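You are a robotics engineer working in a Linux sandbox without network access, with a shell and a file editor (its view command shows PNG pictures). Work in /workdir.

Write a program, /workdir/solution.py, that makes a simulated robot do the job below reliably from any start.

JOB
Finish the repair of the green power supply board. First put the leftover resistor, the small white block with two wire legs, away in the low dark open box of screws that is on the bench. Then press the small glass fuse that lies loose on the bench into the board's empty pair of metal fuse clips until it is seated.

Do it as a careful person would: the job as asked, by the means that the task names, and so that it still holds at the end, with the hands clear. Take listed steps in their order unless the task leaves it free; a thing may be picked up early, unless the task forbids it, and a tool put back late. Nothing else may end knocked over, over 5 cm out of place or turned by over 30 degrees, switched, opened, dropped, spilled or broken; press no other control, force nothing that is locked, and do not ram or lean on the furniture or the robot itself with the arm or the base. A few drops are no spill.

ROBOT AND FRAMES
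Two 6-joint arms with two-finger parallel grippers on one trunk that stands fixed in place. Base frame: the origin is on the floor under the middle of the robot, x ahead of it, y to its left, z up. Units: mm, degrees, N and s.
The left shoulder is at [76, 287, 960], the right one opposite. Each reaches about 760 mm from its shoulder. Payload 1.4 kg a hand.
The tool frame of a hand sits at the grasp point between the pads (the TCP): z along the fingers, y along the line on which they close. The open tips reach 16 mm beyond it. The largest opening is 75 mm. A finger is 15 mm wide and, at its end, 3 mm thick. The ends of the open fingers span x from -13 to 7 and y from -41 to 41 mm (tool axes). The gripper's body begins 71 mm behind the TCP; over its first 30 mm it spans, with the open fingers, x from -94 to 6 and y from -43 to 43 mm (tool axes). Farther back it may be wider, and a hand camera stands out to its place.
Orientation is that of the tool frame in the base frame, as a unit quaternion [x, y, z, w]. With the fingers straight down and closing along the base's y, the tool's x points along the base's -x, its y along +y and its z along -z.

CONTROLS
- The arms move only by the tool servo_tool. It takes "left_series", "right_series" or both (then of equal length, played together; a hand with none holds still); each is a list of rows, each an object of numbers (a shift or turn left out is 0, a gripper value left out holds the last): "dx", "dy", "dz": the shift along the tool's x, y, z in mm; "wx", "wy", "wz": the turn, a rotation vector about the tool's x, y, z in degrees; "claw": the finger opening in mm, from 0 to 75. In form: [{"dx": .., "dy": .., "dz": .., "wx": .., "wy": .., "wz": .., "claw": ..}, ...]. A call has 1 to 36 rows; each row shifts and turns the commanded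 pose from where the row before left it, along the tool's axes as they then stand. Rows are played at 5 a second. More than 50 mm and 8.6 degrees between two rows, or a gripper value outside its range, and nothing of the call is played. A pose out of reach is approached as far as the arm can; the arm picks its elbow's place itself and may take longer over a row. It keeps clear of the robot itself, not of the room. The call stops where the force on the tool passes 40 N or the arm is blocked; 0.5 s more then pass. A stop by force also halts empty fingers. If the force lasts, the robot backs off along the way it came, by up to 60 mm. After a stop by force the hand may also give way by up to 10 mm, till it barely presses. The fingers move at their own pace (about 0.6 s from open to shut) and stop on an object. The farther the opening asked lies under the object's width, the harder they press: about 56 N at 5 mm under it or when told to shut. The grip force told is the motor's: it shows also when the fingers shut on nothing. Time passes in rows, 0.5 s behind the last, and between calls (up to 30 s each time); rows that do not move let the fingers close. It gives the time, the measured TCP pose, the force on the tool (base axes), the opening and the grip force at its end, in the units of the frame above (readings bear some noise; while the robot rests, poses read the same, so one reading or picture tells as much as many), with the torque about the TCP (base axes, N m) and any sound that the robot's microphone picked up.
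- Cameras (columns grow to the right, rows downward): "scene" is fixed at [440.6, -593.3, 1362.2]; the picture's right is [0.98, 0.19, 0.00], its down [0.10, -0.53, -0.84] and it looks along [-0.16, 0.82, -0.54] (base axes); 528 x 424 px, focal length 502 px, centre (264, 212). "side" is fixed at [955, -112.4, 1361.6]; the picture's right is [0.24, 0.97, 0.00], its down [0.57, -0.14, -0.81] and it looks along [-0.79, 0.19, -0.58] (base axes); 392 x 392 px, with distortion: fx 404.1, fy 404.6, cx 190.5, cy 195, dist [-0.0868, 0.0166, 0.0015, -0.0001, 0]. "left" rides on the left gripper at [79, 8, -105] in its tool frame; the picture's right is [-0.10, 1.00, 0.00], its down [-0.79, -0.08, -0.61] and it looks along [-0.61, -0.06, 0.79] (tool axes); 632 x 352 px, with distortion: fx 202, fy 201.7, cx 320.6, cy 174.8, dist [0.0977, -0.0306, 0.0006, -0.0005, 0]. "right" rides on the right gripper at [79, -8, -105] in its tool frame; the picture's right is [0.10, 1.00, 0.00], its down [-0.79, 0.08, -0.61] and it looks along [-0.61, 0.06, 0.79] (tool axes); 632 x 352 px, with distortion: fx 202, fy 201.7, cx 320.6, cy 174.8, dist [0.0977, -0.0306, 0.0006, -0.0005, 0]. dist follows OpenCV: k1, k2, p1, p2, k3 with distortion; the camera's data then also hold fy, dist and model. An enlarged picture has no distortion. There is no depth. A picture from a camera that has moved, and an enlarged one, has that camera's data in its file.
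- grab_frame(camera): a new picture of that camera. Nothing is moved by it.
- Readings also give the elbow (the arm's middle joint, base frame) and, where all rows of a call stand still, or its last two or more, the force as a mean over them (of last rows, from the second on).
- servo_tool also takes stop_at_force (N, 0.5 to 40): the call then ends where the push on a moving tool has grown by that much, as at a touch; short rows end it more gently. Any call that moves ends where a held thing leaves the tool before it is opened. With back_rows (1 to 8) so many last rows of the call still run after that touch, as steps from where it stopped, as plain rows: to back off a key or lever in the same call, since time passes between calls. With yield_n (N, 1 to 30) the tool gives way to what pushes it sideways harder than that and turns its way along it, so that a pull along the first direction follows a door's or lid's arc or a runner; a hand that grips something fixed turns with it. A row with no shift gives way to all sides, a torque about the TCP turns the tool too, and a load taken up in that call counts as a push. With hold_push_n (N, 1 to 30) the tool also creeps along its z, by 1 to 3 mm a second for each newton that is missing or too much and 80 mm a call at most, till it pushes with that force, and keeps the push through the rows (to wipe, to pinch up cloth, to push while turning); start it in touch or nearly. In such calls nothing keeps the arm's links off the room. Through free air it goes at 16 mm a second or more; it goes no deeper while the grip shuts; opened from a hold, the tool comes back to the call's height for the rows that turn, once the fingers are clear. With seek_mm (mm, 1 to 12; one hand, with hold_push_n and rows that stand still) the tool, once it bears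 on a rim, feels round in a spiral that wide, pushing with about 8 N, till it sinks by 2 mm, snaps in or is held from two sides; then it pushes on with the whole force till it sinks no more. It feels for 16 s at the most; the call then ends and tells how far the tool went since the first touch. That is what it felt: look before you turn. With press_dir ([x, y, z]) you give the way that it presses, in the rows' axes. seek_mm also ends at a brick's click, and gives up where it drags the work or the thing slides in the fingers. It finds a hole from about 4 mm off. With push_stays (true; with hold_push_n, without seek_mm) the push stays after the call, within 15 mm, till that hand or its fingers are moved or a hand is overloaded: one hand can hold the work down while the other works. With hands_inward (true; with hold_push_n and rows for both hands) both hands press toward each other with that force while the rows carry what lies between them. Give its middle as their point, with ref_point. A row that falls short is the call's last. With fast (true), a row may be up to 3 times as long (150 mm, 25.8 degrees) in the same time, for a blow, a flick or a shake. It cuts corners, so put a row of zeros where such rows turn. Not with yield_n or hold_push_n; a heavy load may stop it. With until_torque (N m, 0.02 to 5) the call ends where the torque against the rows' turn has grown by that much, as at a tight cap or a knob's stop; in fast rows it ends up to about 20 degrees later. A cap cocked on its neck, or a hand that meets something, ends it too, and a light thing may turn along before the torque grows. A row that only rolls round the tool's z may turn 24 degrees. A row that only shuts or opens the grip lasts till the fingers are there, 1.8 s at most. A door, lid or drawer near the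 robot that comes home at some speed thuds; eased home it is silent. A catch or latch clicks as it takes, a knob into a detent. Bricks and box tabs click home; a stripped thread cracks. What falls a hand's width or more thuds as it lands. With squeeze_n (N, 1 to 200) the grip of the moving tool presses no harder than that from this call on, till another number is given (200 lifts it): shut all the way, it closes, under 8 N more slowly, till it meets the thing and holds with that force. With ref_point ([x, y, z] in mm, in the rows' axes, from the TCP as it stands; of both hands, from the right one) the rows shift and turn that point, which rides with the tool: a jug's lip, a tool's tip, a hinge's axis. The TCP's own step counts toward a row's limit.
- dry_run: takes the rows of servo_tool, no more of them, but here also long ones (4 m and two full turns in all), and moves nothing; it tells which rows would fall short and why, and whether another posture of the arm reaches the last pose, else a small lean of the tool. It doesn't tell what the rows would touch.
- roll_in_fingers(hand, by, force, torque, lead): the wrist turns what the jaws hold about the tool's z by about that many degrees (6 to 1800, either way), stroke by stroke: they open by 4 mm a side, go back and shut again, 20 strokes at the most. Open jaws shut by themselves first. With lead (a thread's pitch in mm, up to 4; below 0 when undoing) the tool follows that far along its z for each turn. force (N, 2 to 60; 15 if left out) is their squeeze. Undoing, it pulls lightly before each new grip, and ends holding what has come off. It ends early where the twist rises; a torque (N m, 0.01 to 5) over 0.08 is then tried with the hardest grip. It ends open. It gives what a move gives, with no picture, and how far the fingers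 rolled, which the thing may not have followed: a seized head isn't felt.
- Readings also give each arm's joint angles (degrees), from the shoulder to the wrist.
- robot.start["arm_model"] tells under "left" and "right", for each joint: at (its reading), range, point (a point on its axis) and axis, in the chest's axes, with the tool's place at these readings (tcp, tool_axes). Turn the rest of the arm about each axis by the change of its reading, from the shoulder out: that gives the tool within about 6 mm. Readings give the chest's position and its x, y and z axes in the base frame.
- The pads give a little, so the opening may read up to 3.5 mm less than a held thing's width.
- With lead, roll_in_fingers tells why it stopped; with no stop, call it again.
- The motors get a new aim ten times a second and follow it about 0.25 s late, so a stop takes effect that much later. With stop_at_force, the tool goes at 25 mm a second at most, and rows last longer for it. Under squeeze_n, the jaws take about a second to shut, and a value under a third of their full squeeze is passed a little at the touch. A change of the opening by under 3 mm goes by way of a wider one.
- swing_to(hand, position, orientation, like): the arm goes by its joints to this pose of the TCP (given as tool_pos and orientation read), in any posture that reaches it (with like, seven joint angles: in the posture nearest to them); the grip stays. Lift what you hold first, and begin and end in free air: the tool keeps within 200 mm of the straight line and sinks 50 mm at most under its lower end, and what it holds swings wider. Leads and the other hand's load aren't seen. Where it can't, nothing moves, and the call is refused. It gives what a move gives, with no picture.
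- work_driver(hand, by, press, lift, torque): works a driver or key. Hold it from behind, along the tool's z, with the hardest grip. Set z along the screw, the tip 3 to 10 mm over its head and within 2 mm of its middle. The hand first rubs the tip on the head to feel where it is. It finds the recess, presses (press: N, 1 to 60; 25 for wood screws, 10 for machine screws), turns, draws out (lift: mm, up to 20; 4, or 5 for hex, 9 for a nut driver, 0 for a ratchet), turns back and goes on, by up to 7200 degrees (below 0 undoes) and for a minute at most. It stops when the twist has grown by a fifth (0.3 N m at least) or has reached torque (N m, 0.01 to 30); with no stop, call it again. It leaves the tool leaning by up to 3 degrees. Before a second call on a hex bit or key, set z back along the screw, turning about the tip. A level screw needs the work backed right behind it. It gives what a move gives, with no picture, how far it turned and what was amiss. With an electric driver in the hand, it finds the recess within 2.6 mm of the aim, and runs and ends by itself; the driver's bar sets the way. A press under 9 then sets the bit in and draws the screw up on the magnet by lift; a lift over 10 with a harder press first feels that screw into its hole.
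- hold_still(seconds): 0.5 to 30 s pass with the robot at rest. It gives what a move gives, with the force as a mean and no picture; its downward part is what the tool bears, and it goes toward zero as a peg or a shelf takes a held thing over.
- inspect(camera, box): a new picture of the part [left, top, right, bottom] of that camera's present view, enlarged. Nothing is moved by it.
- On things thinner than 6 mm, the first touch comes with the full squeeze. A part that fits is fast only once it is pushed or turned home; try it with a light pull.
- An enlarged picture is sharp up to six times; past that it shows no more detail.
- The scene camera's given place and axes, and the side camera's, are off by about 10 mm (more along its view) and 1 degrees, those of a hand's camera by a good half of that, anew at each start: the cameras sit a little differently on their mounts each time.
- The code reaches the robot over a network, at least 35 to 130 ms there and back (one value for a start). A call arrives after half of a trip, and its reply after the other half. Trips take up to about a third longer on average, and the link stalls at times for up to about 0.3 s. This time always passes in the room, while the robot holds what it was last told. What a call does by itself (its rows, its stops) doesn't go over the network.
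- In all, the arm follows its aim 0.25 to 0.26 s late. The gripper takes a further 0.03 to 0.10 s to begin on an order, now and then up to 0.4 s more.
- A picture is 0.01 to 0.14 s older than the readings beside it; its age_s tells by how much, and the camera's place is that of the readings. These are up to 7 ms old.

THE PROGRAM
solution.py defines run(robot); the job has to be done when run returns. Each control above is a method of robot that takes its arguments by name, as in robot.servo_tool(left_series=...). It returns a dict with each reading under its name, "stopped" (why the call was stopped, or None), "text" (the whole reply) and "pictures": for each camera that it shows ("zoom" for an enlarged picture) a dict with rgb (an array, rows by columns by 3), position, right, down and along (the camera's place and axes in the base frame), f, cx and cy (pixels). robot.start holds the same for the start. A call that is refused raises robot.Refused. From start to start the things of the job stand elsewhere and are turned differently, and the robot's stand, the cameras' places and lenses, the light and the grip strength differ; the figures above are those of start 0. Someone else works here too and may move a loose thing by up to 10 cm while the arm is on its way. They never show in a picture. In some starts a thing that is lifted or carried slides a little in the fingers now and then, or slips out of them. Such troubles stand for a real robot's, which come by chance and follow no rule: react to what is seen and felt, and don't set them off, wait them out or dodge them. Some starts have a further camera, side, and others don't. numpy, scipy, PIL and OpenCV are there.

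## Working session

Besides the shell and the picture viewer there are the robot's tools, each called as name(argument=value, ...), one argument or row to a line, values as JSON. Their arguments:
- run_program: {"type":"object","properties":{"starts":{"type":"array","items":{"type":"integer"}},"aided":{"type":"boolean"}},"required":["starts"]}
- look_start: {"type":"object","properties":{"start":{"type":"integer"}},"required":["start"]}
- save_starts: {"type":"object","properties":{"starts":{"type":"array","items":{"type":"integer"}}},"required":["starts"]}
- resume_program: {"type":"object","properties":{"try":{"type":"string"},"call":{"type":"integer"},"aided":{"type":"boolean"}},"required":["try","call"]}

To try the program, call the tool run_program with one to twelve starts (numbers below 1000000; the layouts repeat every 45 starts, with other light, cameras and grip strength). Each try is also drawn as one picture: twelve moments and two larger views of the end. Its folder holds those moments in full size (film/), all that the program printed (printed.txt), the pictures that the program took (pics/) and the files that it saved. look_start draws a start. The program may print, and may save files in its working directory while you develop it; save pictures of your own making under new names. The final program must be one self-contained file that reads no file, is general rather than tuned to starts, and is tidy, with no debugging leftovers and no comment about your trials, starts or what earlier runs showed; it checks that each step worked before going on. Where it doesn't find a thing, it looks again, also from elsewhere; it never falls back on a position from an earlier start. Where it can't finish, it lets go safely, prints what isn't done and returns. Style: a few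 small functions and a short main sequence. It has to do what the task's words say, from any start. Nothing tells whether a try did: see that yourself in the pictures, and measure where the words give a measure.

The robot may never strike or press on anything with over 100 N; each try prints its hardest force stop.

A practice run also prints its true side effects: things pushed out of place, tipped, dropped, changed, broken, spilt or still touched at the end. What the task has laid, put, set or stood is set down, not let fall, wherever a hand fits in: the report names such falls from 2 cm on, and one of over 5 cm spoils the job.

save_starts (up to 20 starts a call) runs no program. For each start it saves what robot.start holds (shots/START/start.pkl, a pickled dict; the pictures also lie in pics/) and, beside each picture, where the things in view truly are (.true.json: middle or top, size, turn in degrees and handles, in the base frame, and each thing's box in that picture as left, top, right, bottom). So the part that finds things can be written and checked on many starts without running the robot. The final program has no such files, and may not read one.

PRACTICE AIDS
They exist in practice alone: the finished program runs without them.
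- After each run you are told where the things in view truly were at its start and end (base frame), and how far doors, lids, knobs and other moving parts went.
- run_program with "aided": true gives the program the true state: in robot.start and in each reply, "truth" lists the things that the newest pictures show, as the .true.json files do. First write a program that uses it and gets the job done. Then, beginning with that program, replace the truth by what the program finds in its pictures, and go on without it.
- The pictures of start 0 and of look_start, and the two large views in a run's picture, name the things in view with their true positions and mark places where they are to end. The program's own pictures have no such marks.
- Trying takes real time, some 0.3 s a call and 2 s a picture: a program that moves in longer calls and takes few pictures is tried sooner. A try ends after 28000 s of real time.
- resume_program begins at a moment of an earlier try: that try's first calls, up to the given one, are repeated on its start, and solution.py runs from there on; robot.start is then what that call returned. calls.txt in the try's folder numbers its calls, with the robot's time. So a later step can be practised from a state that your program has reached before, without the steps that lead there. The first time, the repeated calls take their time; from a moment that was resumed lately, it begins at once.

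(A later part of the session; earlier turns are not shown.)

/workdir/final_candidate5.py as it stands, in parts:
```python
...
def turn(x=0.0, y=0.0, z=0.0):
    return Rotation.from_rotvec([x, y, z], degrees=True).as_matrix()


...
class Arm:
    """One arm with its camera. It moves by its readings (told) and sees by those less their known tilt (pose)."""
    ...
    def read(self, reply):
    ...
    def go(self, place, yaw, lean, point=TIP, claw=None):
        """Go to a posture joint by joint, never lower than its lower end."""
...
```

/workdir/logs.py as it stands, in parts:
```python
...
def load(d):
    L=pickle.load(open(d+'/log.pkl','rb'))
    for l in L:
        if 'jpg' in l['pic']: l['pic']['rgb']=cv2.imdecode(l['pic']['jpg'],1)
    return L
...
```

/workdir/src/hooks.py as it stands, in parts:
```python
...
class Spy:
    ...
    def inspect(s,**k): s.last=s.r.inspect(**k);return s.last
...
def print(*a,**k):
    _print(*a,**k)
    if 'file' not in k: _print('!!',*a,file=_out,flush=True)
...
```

View /workdir/runs/075_start586/film.png

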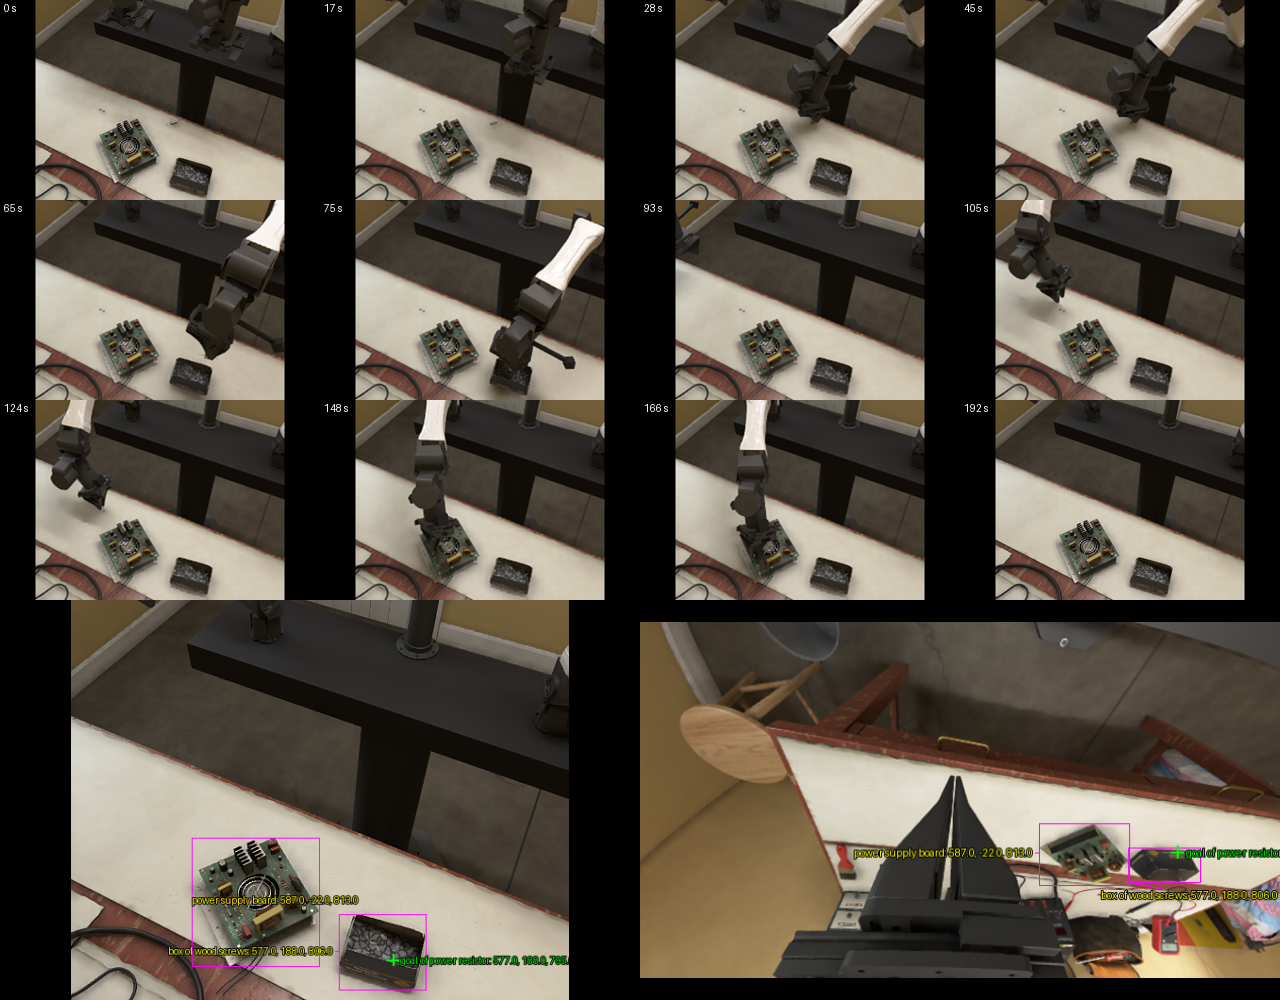

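```bash
cd /workdir && cat build.sh; ls src; for f in src/*hook* src/*resume* src/*dbg* src/*debug*; do [ -f $f ] && echo "--- $f" && head -c 3500 $f; done
```

```text
#!/bin/bash
# build.sh part... : solution.py = core + parts
cd /workdir; cat src/a_base.py src/b_vision.py src/c_board.py src/d_arm.py src/e_things.py src/f_job.py > solution.py
for p in "$@"; do cat src/$p.py >> solution.py; done
python -c "import solution" ; rm -f trace.txt
a_base.py
b_vision.py
c_board.py
d_arm.py
e_things.py
f_job.py
find_old.py
hooks.py
resume.py
x1.py
x10.py
x11.py
x12.py
x13.py
x2.py
x3.py
x4.py
x5.py
x6.py
x7.py
x8.py
x9.py
--- src/hooks.py


import pickle, sys, time, traceback
np.set_printoptions(precision=1, suppress=True, linewidth=200)
LOG=[];TRUTH={};ARM=[None]
_out=open('trace.txt','w')
def say(*a):
    print(*a,file=_out,flush=True)
def where(k=2):
    f=sys._getframe(k);n=[]
    while f and f.f_code.co_name not in('run','persist','_run'):
        if f.f_code.co_name not in ('error','<listcomp>','play','look','move','way_to_clips','<lambda>'): n.append(f.f_code.co_name)
        f=f.f_back
    return '.'.join(n[::-1][-3:])
_read=Arm.read
def read(self,reply):
    self.reply=reply;self.F=np.array(reply[self.side+'_ft_force'])
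    for t in reply.get('truth') or []: TRUTH[t['name']]=t
    return _read(self,reply)
Arm.read=read
class Spy:
    def __init__(s,r): s.r=r
    def __getattr__(s,n): return getattr(s.r,n)
    def inspect(s,**k): s.last=s.r.inspect(**k);return s.last
_look=Arm.look
def look(self,point,zoom):
    if not isinstance(self.robot,Spy): self.robot=Spy(self.robot)
    v=_look(self,point,zoom);r=self.robot.last;ARM[0]=self
    for t in r.get('truth') or []: TRUTH[t['name']]=t
    if 'heard' in r['text']: say('INSPECT HEARD',r['text'][-200:])
    pic=dict(r['pictures']['zoom']);pic['jpg']=cv2.imencode('.png',pic.pop('rgb'))[1]
    LOG.append(dict(tag=where()+'_'+self.side[0],cam=self.side,pic=pic,pose=self.pose,camera=v.camera,w=self.opening,truth=[t for t in r.get('truth') or [] if any(k in t['name'] for k in('fuse','resistor','screws','supply'))],zoom=zoom,point=point,clock=self.reply['clock'],held=self.held,tilt=self.tilt.copy(),fits=[]))
    say('  look',len(LOG)-1,LOG[-1]['tag'],np.array(point),zoom,[(t['name'][-5:],t['centre'],t['yaw'],t['tilt']) for t in LOG[-1]['truth']])
    return v
Arm.look=look
_play=Arm.play
def play(self,poses,claw=None,**o):
    p0=at(self.told)
    try: _play(self,poses,claw,**o)
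    finally:
        r=self.reply;o.pop('press_dir',0)
        extra=[l for l in r['text'].split('\n') if not l.startswith(('left_','right_','chest','clock','truth')) and 'joints allow' not in l and l.strip()]
        say('t%.1f'%r['clock'],self.side[0],where(),'d',at(poses[-1])-p0,'got',at(self.told)-p0,'tip',self.tip,'F',self.F,'w',self.opening,o or '',('STOP '+r['stopped']) if r['stopped'] else '',' '.join(extra)[:300])
Arm.play=play
_fit=View.fit
def fit(self,model,guess,*a):
    p,m=_fit(self,model,guess,*a);name=[k for k,v in globals().items() if v is model] or ['FINGER']
    LOG[-1]['fits'].append((name[0],guess,a,p,m))
    say('   #%d'%(len(LOG)-1),name[0],'%.2f'%m,at(p),'yaw %.1f'%heading(p),'moved',at(p)-at(guess),'tool',at(inv(ARM[0].pose)@p))
    return p,m
View.fit=fit
_fb=fit_board
def fit_board(view,guess,*a):
    p,n=_fb(view,guess,*a);A=ARM[0];rel=inv(p)@A.pose
    LOG[-1]['fits'].append(('BOARD',guess,a,p,n))
    say('   #%d'%(len(LOG)-1),'BOARD',n,at(p),'yaw %.1f'%heading(p),'tip',at(rel,TIP),'tilts',tilts(rel,nearest(0,heading(rel@frame(DOWN)))  if abs(heading(rel@frame(DOWN)))<90 else 180),*(('fuse',at(rel@A.held),(rel@A.held)[1:3,0]*57.3) if A.held is not None else ()))
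    return p,n
_print=print
def print(*a,**k):
    _print(*a,**k)
    if 'file' not in k: _print('!!',*a,file=_out,flush=True)
_run=run
def run(robot):
    try: _run(robot)
    except Exception: print(traceback.format_exc()[-600:])
    finally: pickle.dump(LOG,open('log.pkl','wb'))
--- src/resume.py

def resumed(robot, side, rundir, index):
    n=int(rundir.split('start')[-1]);st=pickle.load(open(f'/workdir/shots/{n}/start.pkl','rb'))
    class R:
        start=st
        def __getattr__(s,k): return getattr(robot,k)
    A=Arm(R(),side);L=pickle.load(open(f'/workdir/runs/{rundir}/log.pkl','rb'));l=L[index]
    A.mount=inv(l['pose'])@l['camera'];A.held=l['held'];A.tilt=l.get('tilt',np.zeros(3)).copy();A.read(robot.servo_tool(**{side+'_series':[{}]}))
    A.bare_spot=np.array([440,A.out*430,BENCH])
    B=Board(A);B.pose=([None]+[f[3] for k in L[:index+1] for f in k['fits'] if f[0]=='BOARD' and f[4]>9])[-1]
    return A,B
def tf():
    t=TRUTH.get('glass fuse');return t and (t['centre'],t['yaw'],t['tilt'])
```

```bash
cd /workdir && cp final_candidate5.py check_end.py && cat >> check_end.py <<'E'


def run(robot):
    import pickle
    st = pickle.load(open('/workdir/shots/0/start.pkl', 'rb'))
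    class R:
        start = st
        def __getattr__(s, k): return getattr(robot, k)
    arm = Arm(R(), 'right')
    arm.read(robot.servo_tool(right_series=[{}]))
    things = {t['name']: t for t in robot.grab_frame(camera='scene')['truth']}
    b = things['power supply board']
    clips = np.array(b['centre']) * (1, 1, 0) + (0, 0, 815)
    for off in ((-30, 0), (-30, -70), (-30, 70)):
        arm.go(clips + (*off, 130), 0, 0, claw=75)
        r = robot.grab_frame(camera='right')
        fuse = [t for t in r['truth'] if 'fuse' in t['name']]
        if fuse and 'box' in fuse[0]:
            l, t, rr, bb = fuse[0]['box']; x, y = (l + rr) / 2, (t + bb) / 2
            robot.inspect(camera='right', box=[max(0, x - 50), max(0, y - 28), min(632, x + 50), min(352, y + 28)])
            break
    for f in fuse:
        print('FUSE', f, 'on board', np.round((np.array(f['centre']) - b['centre']) @ turn(z=b['yaw']), 1), 'yaw', f['yaw'] - b['yaw'])
E
cp check_end.py solution.py; python -c "import solution"
```

```text
(no output)
```

resume_program(
  try="075_start586",
  call=244,
  aided=true,
)

```text
start 586: the program ran to its end; ended at 200 s after 8 calls; force stops 0; side effects: none; picture: runs/076_start586/film.png
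truly, at the start (base frame, mm): power resistor middle [424.0, 61.0, 784.0], turned 142.0 degrees; box of wood screws middle [579.0, 188.0, 806.0], turned -82.0 degrees; power supply board middle [587.0, -22.0, 813.0], turned 55.0 degrees; glass fuse middle [490.0, -180.0, 783.0], turned -90.0 degrees; fan rotor middle [582.0, -18.0, 797.0], turned to -0.0 degrees (shut 0.0, open 360.0)
truly, at the end (base frame, mm): power resistor middle [582.0, 187.0, 787.0], turned 95.0 degrees; box of wood screws middle [577.0, 188.0, 806.0], turned -81.0 degrees; power supply board middle [587.0, -22.0, 813.0], turned 55.0 degrees; fan rotor middle [582.0, -18.0, 797.0], turned to 0.0 degrees (shut 0.0, open 360.0); glass fuse middle [631.0, -35.0, 819.0], turned -124.0 degrees; board wire middle [680.0, 29.0, 790.0]; board wire middle [684.0, 21.0, 790.0]; air gun hose middle [777.0, -106.0, 811.0]; air heat knob middle [866.0, 36.0, 848.0], turned to 0.0 degrees (shut 0.0, open 270.0); air flow knob middle [884.0, -11.0, 848.0], turned to 135.0 degrees (shut 0.0, open 270.0); air switch middle [886.0, 11.0, 809.0], turned to -12.0 degrees (shut -12.0, open 12.0); iron heat knob middle [901.0, -58.0, 848.0], turned to 0.0 degrees (shut 0.0, open 270.0); iron switch middle [900.0, -26.0, 809.0], turned to -12.0 degrees (shut -12.0, open 12.0); iron cord middle [802.0, -211.0, 788.0]; left bench drawer middle [581.0, 335.0, 666.0], slid to 0.0 (shut 0.0, open 300.0); red test lead middle [799.0, 344.0, 783.0]
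truly, parts that move: fan rotor turns from 0 (shut) to 360 (open) degrees: -0 at the start, -0 to -0 on the way, 0 at the end; left bench drawer slides from 0 (shut) to 300 (open) mm: 0 at the start, 0 to 0 on the way, 0 at the end; air heat knob turns from 0 (shut) to 270 (open) degrees: 0 at the start, 0 to 0 on the way, 0 at the end; air flow knob turns from 0 (shut) to 270 (open) degrees: 135 at the start, 135 to 135 on the way, 135 at the end; air switch turns from -12 (shut) to 12 (open) degrees: -12 at the start, -12 to -12 on the way, -12 at the end; iron switch turns from -12 (shut) to 12 (open) degrees: -12 at the start, -12 to -12 on the way, -12 at the end; right bench drawer slides from 0 (shut) to 300 (open) mm: 0 at the start, 0 to 0 on the way, 0 at the end; iron heat knob turns from 0 (shut) to 270 (open) degrees: 0 at the start, 0 to 0 on the way, 0 at the end
FUSE {'name': 'glass fuse', 'centre': [631.0, -35.0, 819.0], 'size': [20.0, 5.0, 5.0], 'yaw': -124.0, 'tilt': 0, 'foot_top_z': [817.0, 822.0]} on board [ 14.6 -43.5   6. ] yaw -179.0
```

resume_program(
  try="075_start541",
  call=239,
  aided=true,
)

```text
start 541: the program ran to its end; ended at 188 s after 8 calls; force stops 0; side effects: none; picture: runs/077_start541/film.png
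truly, at the start (base frame, mm): power resistor middle [424.0, 61.0, 784.0], turned 142.0 degrees; box of wood screws middle [579.0, 188.0, 806.0], turned -82.0 degrees; power supply board middle [587.0, -22.0, 813.0], turned 55.0 degrees; fan rotor middle [582.0, -18.0, 797.0], turned to -0.0 degrees (shut 0.0, open 360.0)
truly, at the end (base frame, mm): power resistor middle [577.0, 188.0, 787.0], turned 97.0 degrees; box of wood screws middle [578.0, 188.0, 806.0], turned -81.0 degrees; power supply board middle [587.0, -22.0, 813.0], turned 55.0 degrees; fan rotor middle [582.0, -18.0, 797.0], turned to 0.0 degrees (shut 0.0, open 360.0); glass fuse middle [631.0, -35.0, 819.0], turned -124.0 degrees; board wire middle [680.0, 29.0, 790.0]; board wire middle [684.0, 21.0, 790.0]; air gun hose middle [777.0, -106.0, 811.0]; air heat knob middle [866.0, 36.0, 848.0], turned to 0.0 degrees (shut 0.0, open 270.0); air flow knob middle [884.0, -11.0, 848.0], turned to 135.0 degrees (shut 0.0, open 270.0); air switch middle [886.0, 11.0, 809.0], turned to -12.0 degrees (shut -12.0, open 12.0); iron cord middle [802.0, -211.0, 788.0]; left bench drawer middle [581.0, 335.0, 666.0], slid to 0.0 (shut 0.0, open 300.0); red test lead middle [799.0, 344.0, 783.0]; test probe middle [941.0, 133.0, 787.0], turned 11.0 degrees
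truly, parts that move: fan rotor turns from 0 (shut) to 360 (open) degrees: -0 at the start, -0 to -0 on the way, 0 at the end; left bench drawer slides from 0 (shut) to 300 (open) mm: 0 at the start, 0 to 0 on the way, 0 at the end; air heat knob turns from 0 (shut) to 270 (open) degrees: 0 at the start, 0 to 0 on the way, 0 at the end; right bench drawer slides from 0 (shut) to 300 (open) mm: 0 at the start, 0 to 0 on the way, 0 at the end; air flow knob turns from 0 (shut) to 270 (open) degrees: 135 at the start, 135 to 135 on the way, 135 at the end; iron heat knob turns from 0 (shut) to 270 (open) degrees: 0 at the start, 0 to 0 on the way, 0 at the end; air switch turns from -12 (shut) to 12 (open) degrees: -12 at the start, -12 to -12 on the way, -12 at the end; iron switch turns from -12 (shut) to 12 (open) degrees: -12 at the start, -12 to -12 on the way, -12 at the end
FUSE {'name': 'glass fuse', 'centre': [631.0, -35.0, 819.0], 'size': [20.0, 5.0, 5.0], 'yaw': -124.0, 'tilt': 0, 'foot_top_z': [817.0, 822.0]} on board [ 14.6 -43.5   6. ] yaw -179.0
```

resume_program(
  try="075_start430",
  call=231,
  aided=true,
)

```text
start 430: the program ran to its end; ended at 179 s after 8 calls; force stops 0; side effects: none; picture: runs/078_start430/film.png
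truly, at the start (base frame, mm): power resistor middle [389.0, -21.0, 784.0], turned -53.0 degrees; box of wood screws middle [492.0, 240.0, 806.0], turned 57.0 degrees; power supply board middle [556.0, -58.0, 813.0], turned 92.0 degrees; fan rotor middle [550.0, -58.0, 797.0], turned to 0.0 degrees (shut 0.0, open 360.0); board wire middle [603.0, 38.0, 792.0]; board wire middle [611.0, 34.0, 792.0]
truly, at the end (base frame, mm): power resistor middle [489.0, 235.0, 787.0], turned 57.0 degrees; box of wood screws middle [492.0, 240.0, 806.0], turned 57.0 degrees; power supply board middle [556.0, -58.0, 813.0], turned 92.0 degrees; glass fuse middle [600.0, -43.0, 819.0], turned -88.0 degrees; fan rotor middle [550.0, -58.0, 797.0], turned to -0.0 degrees (shut 0.0, open 360.0); board wire middle [603.0, 38.0, 792.0]; board wire middle [611.0, 34.0, 792.0]; air gun hose middle [727.0, -156.0, 811.0]; air heat knob middle [816.0, -14.0, 848.0], turned to 0.0 degrees (shut 0.0, open 270.0); air flow knob middle [834.0, -61.0, 848.0], turned to 135.0 degrees (shut 0.0, open 270.0); air switch middle [836.0, -39.0, 809.0], turned to -12.0 degrees (shut -12.0, open 12.0); iron cord middle [752.0, -261.0, 788.0]; left bench drawer middle [531.0, 285.0, 666.0], slid to 0.0 (shut 0.0, open 300.0); red test lead middle [749.0, 294.0, 783.0]; test probe middle [891.0, 83.0, 787.0], turned 11.0 degrees; rework station middle [959.0, -43.0, 859.0], turned -70.0 degrees
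truly, parts that move: fan rotor turns from 0 (shut) to 360 (open) degrees: 0 at the start, 0 to 0 on the way, -0 at the end; right bench drawer slides from 0 (shut) to 300 (open) mm: 0 at the start, 0 to 0 on the way, 0 at the end; left bench drawer slides from 0 (shut) to 300 (open) mm: 0 at the start, 0 to 0 on the way, 0 at the end; air heat knob turns from 0 (shut) to 270 (open) degrees: 0 at the start, 0 to 0 on the way, 0 at the end; alcohol spray bottle trigger turns from 0 (shut) to 20 (open) degrees: -0 at the start, -0 to -0 on the way, -0 at the end; air flow knob turns from 0 (shut) to 270 (open) degrees: 135 at the start, 135 to 135 on the way, 135 at the end; air switch turns from -12 (shut) to 12 (open) degrees: -12 at the start, -12 to -12 on the way, -12 at the end; iron heat knob turns from 0 (shut) to 270 (open) degrees: 0 at the start, 0 to 0 on the way, 0 at the end
FUSE {'name': 'glass fuse', 'centre': [600.0, -43.0, 819.0], 'size': [20.0, 5.0, 5.0], 'yaw': -88.0, 'tilt': 0, 'foot_top_z': [817.0, 822.0]} on board [ 13.5 -44.5   6. ] yaw -180.0
```

resume_program(
  try="075_start475",
  call=226,
  aided=true,
)

```text
start 475: the program ran to its end; ended at 181 s after 8 calls; force stops 0; side effects: none; picture: runs/079_start475/film.png
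truly, at the start (base frame, mm): power resistor middle [389.0, -21.0, 784.0], turned -53.0 degrees; box of wood screws middle [492.0, 240.0, 806.0], turned 57.0 degrees; power supply board middle [556.0, -58.0, 813.0], turned 92.0 degrees; glass fuse middle [440.0, -230.0, 783.0], turned -90.0 degrees; fan rotor middle [550.0, -58.0, 797.0], turned to 0.0 degrees (shut 0.0, open 360.0); board wire middle [603.0, 38.0, 792.0]; board wire middle [611.0, 34.0, 792.0]
truly, at the end (base frame, mm): power resistor middle [488.0, 238.0, 787.0], turned 57.0 degrees; box of wood screws middle [492.0, 240.0, 806.0], turned 57.0 degrees; power supply board middle [556.0, -58.0, 813.0], turned 92.0 degrees; glass fuse middle [600.0, -43.0, 819.0], turned -88.0 degrees; fan rotor middle [550.0, -58.0, 797.0], turned to 0.0 degrees (shut 0.0, open 360.0); board wire middle [603.0, 38.0, 792.0]; board wire middle [611.0, 34.0, 792.0]; air gun hose middle [727.0, -156.0, 811.0]; air heat knob middle [816.0, -14.0, 848.0], turned to 0.0 degrees (shut 0.0, open 270.0); air switch middle [836.0, -39.0, 809.0], turned to -12.0 degrees (shut -12.0, open 12.0); iron cord middle [752.0, -261.0, 788.0]; left bench drawer middle [531.0, 285.0, 666.0], slid to 0.0 (shut 0.0, open 300.0); red test lead middle [749.0, 294.0, 783.0]; test probe middle [891.0, 83.0, 787.0], turned 11.0 degrees; rework station middle [959.0, -43.0, 859.0], turned -70.0 degrees
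truly, parts that move: fan rotor turns from 0 (shut) to 360 (open) degrees: 0 at the start, 0 to 0 on the way, 0 at the end; right bench drawer slides from 0 (shut) to 300 (open) mm: 0 at the start, 0 to 0 on the way, 0 at the end; left bench drawer slides from 0 (shut) to 300 (open) mm: 0 at the start, 0 to 0 on the way, 0 at the end; air heat knob turns from 0 (shut) to 270 (open) degrees: 0 at the start, 0 to 0 on the way, 0 at the end; air flow knob turns from 0 (shut) to 270 (open) degrees: 135 at the start, 135 to 135 on the way, 135 at the end; alcohol spray bottle trigger turns from 0 (shut) to 20 (open) degrees: -0 at the start, -0 to -0 on the way, -0 at the end; air switch turns from -12 (shut) to 12 (open) degrees: -12 at the start, -12 to -12 on the way, -12 at the end; iron heat knob turns from 0 (shut) to 270 (open) degrees: 0 at the start, 0 to 0 on the way, 0 at the end
FUSE {'name': 'glass fuse', 'centre': [600.0, -43.0, 819.0], 'size': [20.0, 5.0, 5.0], 'yaw': -88.0, 'tilt': 0, 'foot_top_z': [817.0, 822.0]} on board [ 13.5 -44.5   6. ] yaw -180.0
```

resume_program(
  try="075_start445",
  call=241,
  aided=true,
)

```text
start 445: the program ran to its end; ended at 197 s after 8 calls; force stops 0; side effects: none; picture: runs/080_start445/film.png
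truly, at the start (base frame, mm): power resistor middle [412.0, 104.0, 784.0], turned 4.0 degrees; box of wood screws middle [559.0, 266.0, 806.0], turned 166.0 degrees; power supply board middle [537.0, 68.0, 813.0], turned -91.0 degrees; glass fuse middle [440.0, -180.0, 783.0], turned -90.0 degrees; board wire middle [478.0, -21.0, 792.0]; board wire middle [486.0, -26.0, 792.0]; fan rotor middle [543.0, 68.0, 797.0], turned to -0.0 degrees (shut 0.0, open 360.0)
truly, at the end (base frame, mm): power resistor middle [561.0, 265.0, 787.0], turned -15.0 degrees; box of wood screws middle [559.0, 266.0, 806.0], turned 166.0 degrees; power supply board middle [537.0, 68.0, 813.0], turned -91.0 degrees; glass fuse middle [493.0, 55.0, 819.0], turned -91.0 degrees; fan rotor middle [543.0, 68.0, 797.0], turned to -0.0 degrees (shut 0.0, open 360.0); board wire middle [478.0, -21.0, 792.0]; board wire middle [486.0, -26.0, 792.0]; air heat knob middle [816.0, 36.0, 848.0], turned to 0.0 degrees (shut 0.0, open 270.0); air gun hose middle [727.0, -106.0, 811.0]; left bench drawer middle [531.0, 335.0, 666.0], slid to 0.0 (shut 0.0, open 300.0); red test lead middle [749.0, 344.0, 783.0]; test probe middle [891.0, 133.0, 787.0], turned 11.0 degrees; black test lead middle [736.0, 442.0, 782.0]; iron cord middle [752.0, -211.0, 788.0]
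truly, parts that move: fan rotor turns from 0 (shut) to 360 (open) degrees: -0 at the start, -0 to -0 on the way, -0 at the end; right bench drawer slides from 0 (shut) to 300 (open) mm: 0 at the start, 0 to 0 on the way, 0 at the end; left bench drawer slides from 0 (shut) to 300 (open) mm: 0 at the start, 0 to 0 on the way, 0 at the end; air heat knob turns from 0 (shut) to 270 (open) degrees: 0 at the start, 0 to 0 on the way, 0 at the end; air flow knob turns from 0 (shut) to 270 (open) degrees: 135 at the start, 135 to 135 on the way, 135 at the end; air switch turns from -12 (shut) to 12 (open) degrees: -12 at the start, -12 to -12 on the way, -12 at the end; iron switch turns from -12 (shut) to 12 (open) degrees: -12 at the start, -12 to -12 on the way, -12 at the end; alcohol spray bottle trigger turns from 0 (shut) to 20 (open) degrees: -0 at the start, -0 to -0 on the way, -0 at the end
FUSE {'name': 'glass fuse', 'centre': [493.0, 55.0, 819.0], 'size': [20.0, 5.0, 5.0], 'yaw': -91.0, 'tilt': 0, 'foot_top_z': [817.0, 822.0]} on board [ 13.8 -43.8   6. ] yaw 0.0
```

resume_program(
  try="075_start417",
  call=220,
  aided=true,
)

```text
start 417: the program ran to its end; ended at 176 s after 8 calls; force stops 0; side effects: none; picture: runs/081_start417/film.png
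truly, at the start (base frame, mm): power resistor middle [365.0, 96.0, 784.0], turned 71.0 degrees; box of wood screws middle [532.0, 143.0, 806.0], turned 13.0 degrees; power supply board middle [532.0, -33.0, 813.0], turned 95.0 degrees; glass fuse middle [440.0, -180.0, 783.0], turned -90.0 degrees; fan rotor middle [526.0, -34.0, 797.0], turned to -0.0 degrees (shut 0.0, open 360.0); board wire middle [572.0, 65.0, 792.0]; board wire middle [581.0, 62.0, 792.0]
truly, at the end (base frame, mm): power resistor middle [534.0, 142.0, 787.0], turned -167.0 degrees; box of wood screws middle [532.0, 143.0, 806.0], turned 13.0 degrees; power supply board middle [532.0, -33.0, 813.0], turned 95.0 degrees; glass fuse middle [574.0, -15.0, 819.0], turned -85.0 degrees; fan rotor middle [526.0, -34.0, 797.0], turned to -0.0 degrees (shut 0.0, open 360.0); board wire middle [572.0, 65.0, 792.0]; board wire middle [581.0, 62.0, 792.0]; air gun hose middle [727.0, -106.0, 811.0]; air heat knob middle [816.0, 36.0, 848.0], turned to 0.0 degrees (shut 0.0, open 270.0); air flow knob middle [834.0, -11.0, 848.0], turned to 135.0 degrees (shut 0.0, open 270.0); air switch middle [836.0, 11.0, 809.0], turned to -12.0 degrees (shut -12.0, open 12.0); iron heat knob middle [851.0, -58.0, 848.0], turned to 0.0 degrees (shut 0.0, open 270.0); iron switch middle [850.0, -26.0, 809.0], turned to -12.0 degrees (shut -12.0, open 12.0); iron cord middle [752.0, -211.0, 788.0]; left bench drawer middle [531.0, 335.0, 666.0], slid to 0.0 (shut 0.0, open 300.0); test probe middle [891.0, 133.0, 787.0], turned 11.0 degrees
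truly, parts that move: fan rotor turns from 0 (shut) to 360 (open) degrees: -0 at the start, -0 to -0 on the way, -0 at the end; right bench drawer slides from 0 (shut) to 300 (open) mm: 0 at the start, 0 to 0 on the way, 0 at the end; left bench drawer slides from 0 (shut) to 300 (open) mm: 0 at the start, 0 to 0 on the way, 0 at the end; air heat knob turns from 0 (shut) to 270 (open) degrees: 0 at the start, 0 to 0 on the way, 0 at the end; air flow knob turns from 0 (shut) to 270 (open) degrees: 135 at the start, 135 to 135 on the way, 135 at the end; iron heat knob turns from 0 (shut) to 270 (open) degrees: 0 at the start, 0 to 0 on the way, 0 at the end; alcohol spray bottle trigger turns from 0 (shut) to 20 (open) degrees: -0 at the start, -0 to -0 on the way, -0 at the end; air switch turns from -12 (shut) to 12 (open) degrees: -12 at the start, -12 to -12 on the way, -12 at the end
FUSE {'name': 'glass fuse', 'centre': [574.0, -15.0, 819.0], 'size': [20.0, 5.0, 5.0], 'yaw': -85.0, 'tilt': 0, 'foot_top_z': [817.0, 822.0]} on board [ 14.3 -43.4   6. ] yaw -180.0
```

resume_program(
  try="075_start428",
  call=235,
  aided=true,
)

```text
start 428: the program ran to its end; ended at 182 s after 8 calls; force stops 0; side effects: none; picture: runs/082_start428/film.png
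truly, at the start (base frame, mm): power resistor middle [361.0, 164.0, 784.0], turned -49.0 degrees; box of wood screws middle [510.0, 147.0, 806.0], turned -7.0 degrees; power supply board middle [516.0, 0.0, 813.0], turned 80.0 degrees; glass fuse middle [440.0, -180.0, 783.0], turned -90.0 degrees; fan rotor middle [510.0, 1.0, 797.0], turned to 0.0 degrees (shut 0.0, open 360.0); board wire middle [580.0, 85.0, 792.0]; board wire middle [588.0, 79.0, 792.0]
truly, at the end (base frame, mm): power resistor middle [507.0, 145.0, 787.0], turned -5.0 degrees; box of wood screws middle [510.0, 147.0, 806.0], turned -7.0 degrees; power supply board middle [516.0, 0.0, 813.0], turned 80.0 degrees; glass fuse middle [562.0, 6.0, 819.0], turned -99.0 degrees; fan rotor middle [510.0, 1.0, 797.0], turned to -0.0 degrees (shut 0.0, open 360.0); board wire middle [580.0, 85.0, 792.0]; board wire middle [588.0, 79.0, 792.0]; air gun hose middle [727.0, -106.0, 811.0]; air heat knob middle [816.0, 36.0, 848.0], turned to 0.0 degrees (shut 0.0, open 270.0); air flow knob middle [834.0, -11.0, 848.0], turned to 135.0 degrees (shut 0.0, open 270.0); air switch middle [836.0, 11.0, 809.0], turned to -12.0 degrees (shut -12.0, open 12.0); left bench drawer middle [531.0, 335.0, 666.0], slid to 0.0 (shut 0.0, open 300.0); iron cord middle [752.0, -211.0, 788.0]; red test lead middle [749.0, 344.0, 783.0]; test probe middle [891.0, 133.0, 787.0], turned 11.0 degrees
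truly, parts that move: fan rotor turns from 0 (shut) to 360 (open) degrees: 0 at the start, 0 to 0 on the way, -0 at the end; right bench drawer slides from 0 (shut) to 300 (open) mm: 0 at the start, 0 to 0 on the way, 0 at the end; left bench drawer slides from 0 (shut) to 300 (open) mm: 0 at the start, 0 to 0 on the way, 0 at the end; air heat knob turns from 0 (shut) to 270 (open) degrees: 0 at the start, 0 to 0 on the way, 0 at the end; air flow knob turns from 0 (shut) to 270 (open) degrees: 135 at the start, 135 to 135 on the way, 135 at the end; iron heat knob turns from 0 (shut) to 270 (open) degrees: 0 at the start, 0 to 0 on the way, 0 at the end; alcohol spray bottle trigger turns from 0 (shut) to 20 (open) degrees: -0 at the start, -0 to -0 on the way, -0 at the end; air switch turns from -12 (shut) to 12 (open) degrees: -12 at the start, -12 to -12 on the way, -12 at the end
FUSE {'name': 'glass fuse', 'centre': [562.0, 6.0, 819.0], 'size': [20.0, 5.0, 5.0], 'yaw': -99.0, 'tilt': 0, 'foot_top_z': [817.0, 822.0]} on board [ 13.9 -44.3   6. ] yaw -179.0
```

resume_program(
  try="075_start439",
  call=260,
  aided=true,
)

```text
start 439: the program ran to its end; ended at 187 s after 8 calls; force stops 0; side effects: none; picture: runs/083_start439/film.png
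truly, at the start (base frame, mm): power resistor middle [455.0, 166.0, 784.0], turned -60.0 degrees; box of wood screws middle [507.0, 322.0, 806.0], turned -166.0 degrees; power supply board middle [518.0, 6.0, 813.0], turned 107.0 degrees; glass fuse middle [490.0, -130.0, 783.0], turned -90.0 degrees; right bench drawer middle [581.0, -325.0, 666.0], slid to 0.0 (shut 0.0, open 300.0); fan rotor middle [512.0, 5.0, 797.0], turned to -0.0 degrees (shut 0.0, open 360.0); board wire middle [536.0, 112.0, 792.0]; board wire middle [546.0, 110.0, 792.0]; mobile phone middle [790.0, -425.0, 784.0], turned -165.0 degrees; iron cord middle [802.0, -161.0, 788.0]
truly, at the end (base frame, mm): power resistor middle [506.0, 321.0, 787.0], turned 13.0 degrees; box of wood screws middle [507.0, 322.0, 806.0], turned -166.0 degrees; power supply board middle [518.0, 6.0, 813.0], turned 107.0 degrees; glass fuse middle [555.0, 33.0, 819.0], turned -73.0 degrees; fan rotor middle [512.0, 5.0, 797.0], turned to -0.0 degrees (shut 0.0, open 360.0); board wire middle [536.0, 112.0, 792.0]; board wire middle [546.0, 110.0, 792.0]; air gun hose middle [777.0, -56.0, 811.0]; air heat knob middle [866.0, 86.0, 848.0], turned to 0.0 degrees (shut 0.0, open 270.0); air flow knob middle [884.0, 39.0, 848.0], turned to 135.0 degrees (shut 0.0, open 270.0); iron cord middle [802.0, -161.0, 788.0]; air switch middle [886.0, 61.0, 809.0], turned to -12.0 degrees (shut -12.0, open 12.0); iron heat knob middle [901.0, -7.0, 848.0], turned to 0.0 degrees (shut 0.0, open 270.0); left bench drawer middle [581.0, 385.0, 666.0], slid to 0.0 (shut 0.0, open 300.0)
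truly, parts that move: right bench drawer slides from 0 (shut) to 300 (open) mm: 0 at the start, 0 to 0 on the way, 0 at the end; fan rotor turns from 0 (shut) to 360 (open) degrees: -0 at the start, -0 to -0 on the way, -0 at the end; left bench drawer slides from 0 (shut) to 300 (open) mm: 0 at the start, 0 to 0 on the way, 0 at the end; air heat knob turns from 0 (shut) to 270 (open) degrees: 0 at the start, 0 to 0 on the way, 0 at the end; air flow knob turns from 0 (shut) to 270 (open) degrees: 135 at the start, 135 to 135 on the way, 135 at the end; air switch turns from -12 (shut) to 12 (open) degrees: -12 at the start, -12 to -12 on the way, -12 at the end; alcohol spray bottle trigger turns from 0 (shut) to 20 (open) degrees: -0 at the start, -0 to -0 on the way, -0 at the end; iron heat knob turns from 0 (shut) to 270 (open) degrees: 0 at the start, 0 to 0 on the way, 0 at the end
FUSE {'name': 'glass fuse', 'centre': [555.0, 33.0, 819.0], 'size': [20.0, 5.0, 5.0], 'yaw': -73.0, 'tilt': 0, 'foot_top_z': [817.0, 822.0]} on board [ 15.  -43.3   6. ] yaw -180.0
```

resume_program(
  try="075_start414",
  call=257,
  aided=true,
)

```text
start 414: the program ran to its end; ended at 211 s after 8 calls; force stops 0; side effects: none; picture: runs/084_start414/film.png
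truly, at the start (base frame, mm): power resistor middle [517.0, 134.0, 784.0], turned -108.0 degrees; box of wood screws middle [557.0, 250.0, 806.0], turned 56.0 degrees; power supply board middle [459.0, -2.0, 813.0], turned -94.0 degrees; board wire middle [396.0, -88.0, 789.0]; board wire middle [403.0, -93.0, 791.0]; fan rotor middle [465.0, -2.0, 797.0], turned to -0.0 degrees (shut 0.0, open 360.0)
truly, at the end (base frame, mm): power resistor middle [559.0, 249.0, 787.0], turned 55.0 degrees; box of wood screws middle [557.0, 250.0, 806.0], turned 56.0 degrees; power supply board middle [459.0, -2.0, 813.0], turned -94.0 degrees; glass fuse middle [414.0, -13.0, 819.0], turned -94.0 degrees; fan rotor middle [465.0, -2.0, 797.0], turned to -0.0 degrees (shut 0.0, open 360.0); board wire middle [396.0, -88.0, 789.0]; board wire middle [403.0, -93.0, 791.0]; air gun hose middle [777.0, -106.0, 811.0]; left bench drawer middle [581.0, 335.0, 666.0], slid to 0.0 (shut 0.0, open 300.0)
truly, parts that move: fan rotor turns from 0 (shut) to 360 (open) degrees: -0 at the start, -0 to -0 on the way, -0 at the end; left bench drawer slides from 0 (shut) to 300 (open) mm: 0 at the start, 0 to 0 on the way, 0 at the end; air heat knob turns from 0 (shut) to 270 (open) degrees: 0 at the start, 0 to 0 on the way, 0 at the end; air flow knob turns from 0 (shut) to 270 (open) degrees: 135 at the start, 135 to 135 on the way, 135 at the end; iron heat knob turns from 0 (shut) to 270 (open) degrees: 0 at the start, 0 to 0 on the way, 0 at the end; right bench drawer slides from 0 (shut) to 300 (open) mm: 0 at the start, 0 to 0 on the way, 0 at the end
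FUSE {'name': 'glass fuse', 'centre': [414.0, -13.0, 819.0], 'size': [20.0, 5.0, 5.0], 'yaw': -94.0, 'tilt': 0, 'foot_top_z': [817.0, 822.0]} on board [ 14.1 -44.1   6. ] yaw 0.0
```

resume_program(
  try="075_start423",
  call=299,
  aided=true,
)

```text
start 423: the program ran to its end; ended at 218 s after 8 calls; force stops 0; side effects: none; picture: runs/085_start423/film.png
truly, at the start (base frame, mm): power resistor middle [391.0, 58.0, 784.0], turned -162.0 degrees; box of wood screws middle [464.0, 292.0, 806.0], turned -163.0 degrees; power supply board middle [454.0, -71.0, 813.0], turned 170.0 degrees; board wire middle [370.0, -6.0, 792.0]; board wire middle [376.0, 2.0, 792.0]; fan rotor middle [453.0, -77.0, 797.0], turned to -0.0 degrees (shut 0.0, open 360.0)
truly, at the end (base frame, mm): power resistor middle [462.0, 293.0, 787.0], turned -164.0 degrees; box of wood screws middle [464.0, 292.0, 806.0], turned -163.0 degrees; power supply board middle [454.0, -71.0, 813.0], turned 170.0 degrees; glass fuse middle [448.0, -25.0, 819.0], turned 170.0 degrees; fan rotor middle [453.0, -77.0, 797.0], turned to -0.0 degrees (shut 0.0, open 360.0); board wire middle [376.0, 2.0, 792.0]; board wire middle [370.0, -6.0, 792.0]; air gun hose middle [727.0, -106.0, 811.0]; air heat knob middle [816.0, 36.0, 848.0], turned to 0.0 degrees (shut 0.0, open 270.0); iron cord middle [752.0, -211.0, 788.0]; air flow knob middle [834.0, -11.0, 848.0], turned to 135.0 degrees (shut 0.0, open 270.0); air switch middle [836.0, 11.0, 809.0], turned to -12.0 degrees (shut -12.0, open 12.0); iron heat knob middle [851.0, -58.0, 848.0], turned to 0.0 degrees (shut 0.0, open 270.0)
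truly, parts that move: fan rotor turns from 0 (shut) to 360 (open) degrees: -0 at the start, -0 to -0 on the way, -0 at the end; right bench drawer slides from 0 (shut) to 300 (open) mm: 0 at the start, 0 to 0 on the way, 0 at the end; left bench drawer slides from 0 (shut) to 300 (open) mm: 0 at the start, 0 to 0 on the way, 0 at the end; air heat knob turns from 0 (shut) to 270 (open) degrees: 0 at the start, 0 to 0 on the way, 0 at the end; air flow knob turns from 0 (shut) to 270 (open) degrees: 135 at the start, 135 to 135 on the way, 135 at the end; iron heat knob turns from 0 (shut) to 270 (open) degrees: 0 at the start, 0 to 0 on the way, 0 at the end; air switch turns from -12 (shut) to 12 (open) degrees: -12 at the start, -12 to -12 on the way, -12 at the end
FUSE {'name': 'glass fuse', 'centre': [448.0, -25.0, 819.0], 'size': [20.0, 5.0, 5.0], 'yaw': 170.0, 'tilt': 0, 'foot_top_z': [817.0, 822.0]} on board [ 13.9 -44.3   6. ] yaw 0.0
```

```bash
cd /workdir && cp final_candidate5.py solution.py && cmp solution.py final_candidate5.py && echo restored && for d in runs/07[6-9]_* runs/08*_*; do echo "$d $(cat $d/printed.txt | cut -c1-260)"; done
```

```text
restored
runs/076_start586 FUSE {'name': 'glass fuse', 'centre': [631.0, -35.0, 819.0], 'size': [20.0, 5.0, 5.0], 'yaw': -124.0, 'tilt': 0, 'foot_top_z': [817.0, 822.0]} on board [ 14.6 -43.5   6. ] yaw -179.0
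runs/077_start541 FUSE {'name': 'glass fuse', 'centre': [631.0, -35.0, 819.0], 'size': [20.0, 5.0, 5.0], 'yaw': -124.0, 'tilt': 0, 'foot_top_z': [817.0, 822.0]} on board [ 14.6 -43.5   6. ] yaw -179.0
runs/078_start430 FUSE {'name': 'glass fuse', 'centre': [600.0, -43.0, 819.0], 'size': [20.0, 5.0, 5.0], 'yaw': -88.0, 'tilt': 0, 'foot_top_z': [817.0, 822.0]} on board [ 13.5 -44.5   6. ] yaw -180.0
runs/079_start475 FUSE {'name': 'glass fuse', 'centre': [600.0, -43.0, 819.0], 'size': [20.0, 5.0, 5.0], 'yaw': -88.0, 'tilt': 0, 'foot_top_z': [817.0, 822.0]} on board [ 13.5 -44.5   6. ] yaw -180.0
runs/080_start445 FUSE {'name': 'glass fuse', 'centre': [493.0, 55.0, 819.0], 'size': [20.0, 5.0, 5.0], 'yaw': -91.0, 'tilt': 0, 'foot_top_z': [817.0, 822.0]} on board [ 13.8 -43.8   6. ] yaw 0.0
runs/081_start417 FUSE {'name': 'glass fuse', 'centre': [574.0, -15.0, 819.0], 'size': [20.0, 5.0, 5.0], 'yaw': -85.0, 'tilt': 0, 'foot_top_z': [817.0, 822.0]} on board [ 14.3 -43.4   6. ] yaw -180.0
runs/082_start428 FUSE {'name': 'glass fuse', 'centre': [562.0, 6.0, 819.0], 'size': [20.0, 5.0, 5.0], 'yaw': -99.0, 'tilt': 0, 'foot_top_z': [817.0, 822.0]} on board [ 13.9 -44.3   6. ] yaw -179.0
runs/083_start439 FUSE {'name': 'glass fuse', 'centre': [555.0, 33.0, 819.0], 'size': [20.0, 5.0, 5.0], 'yaw': -73.0, 'tilt': 0, 'foot_top_z': [817.0, 822.0]} on board [ 15.  -43.3   6. ] yaw -180.0
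runs/084_start414 FUSE {'name': 'glass fuse', 'centre': [414.0, -13.0, 819.0], 'size': [20.0, 5.0, 5.0], 'yaw': -94.0, 'tilt': 0, 'foot_top_z': [817.0, 822.0]} on board [ 14.1 -44.1   6. ] yaw 0.0
runs/085_start423 FUSE {'name': 'glass fuse', 'centre': [448.0, -25.0, 819.0], 'size': [20.0, 5.0, 5.0], 'yaw': 170.0, 'tilt': 0, 'foot_top_z': [817.0, 822.0]} on board [ 13.9 -44.3   6. ] yaw 0.0
```

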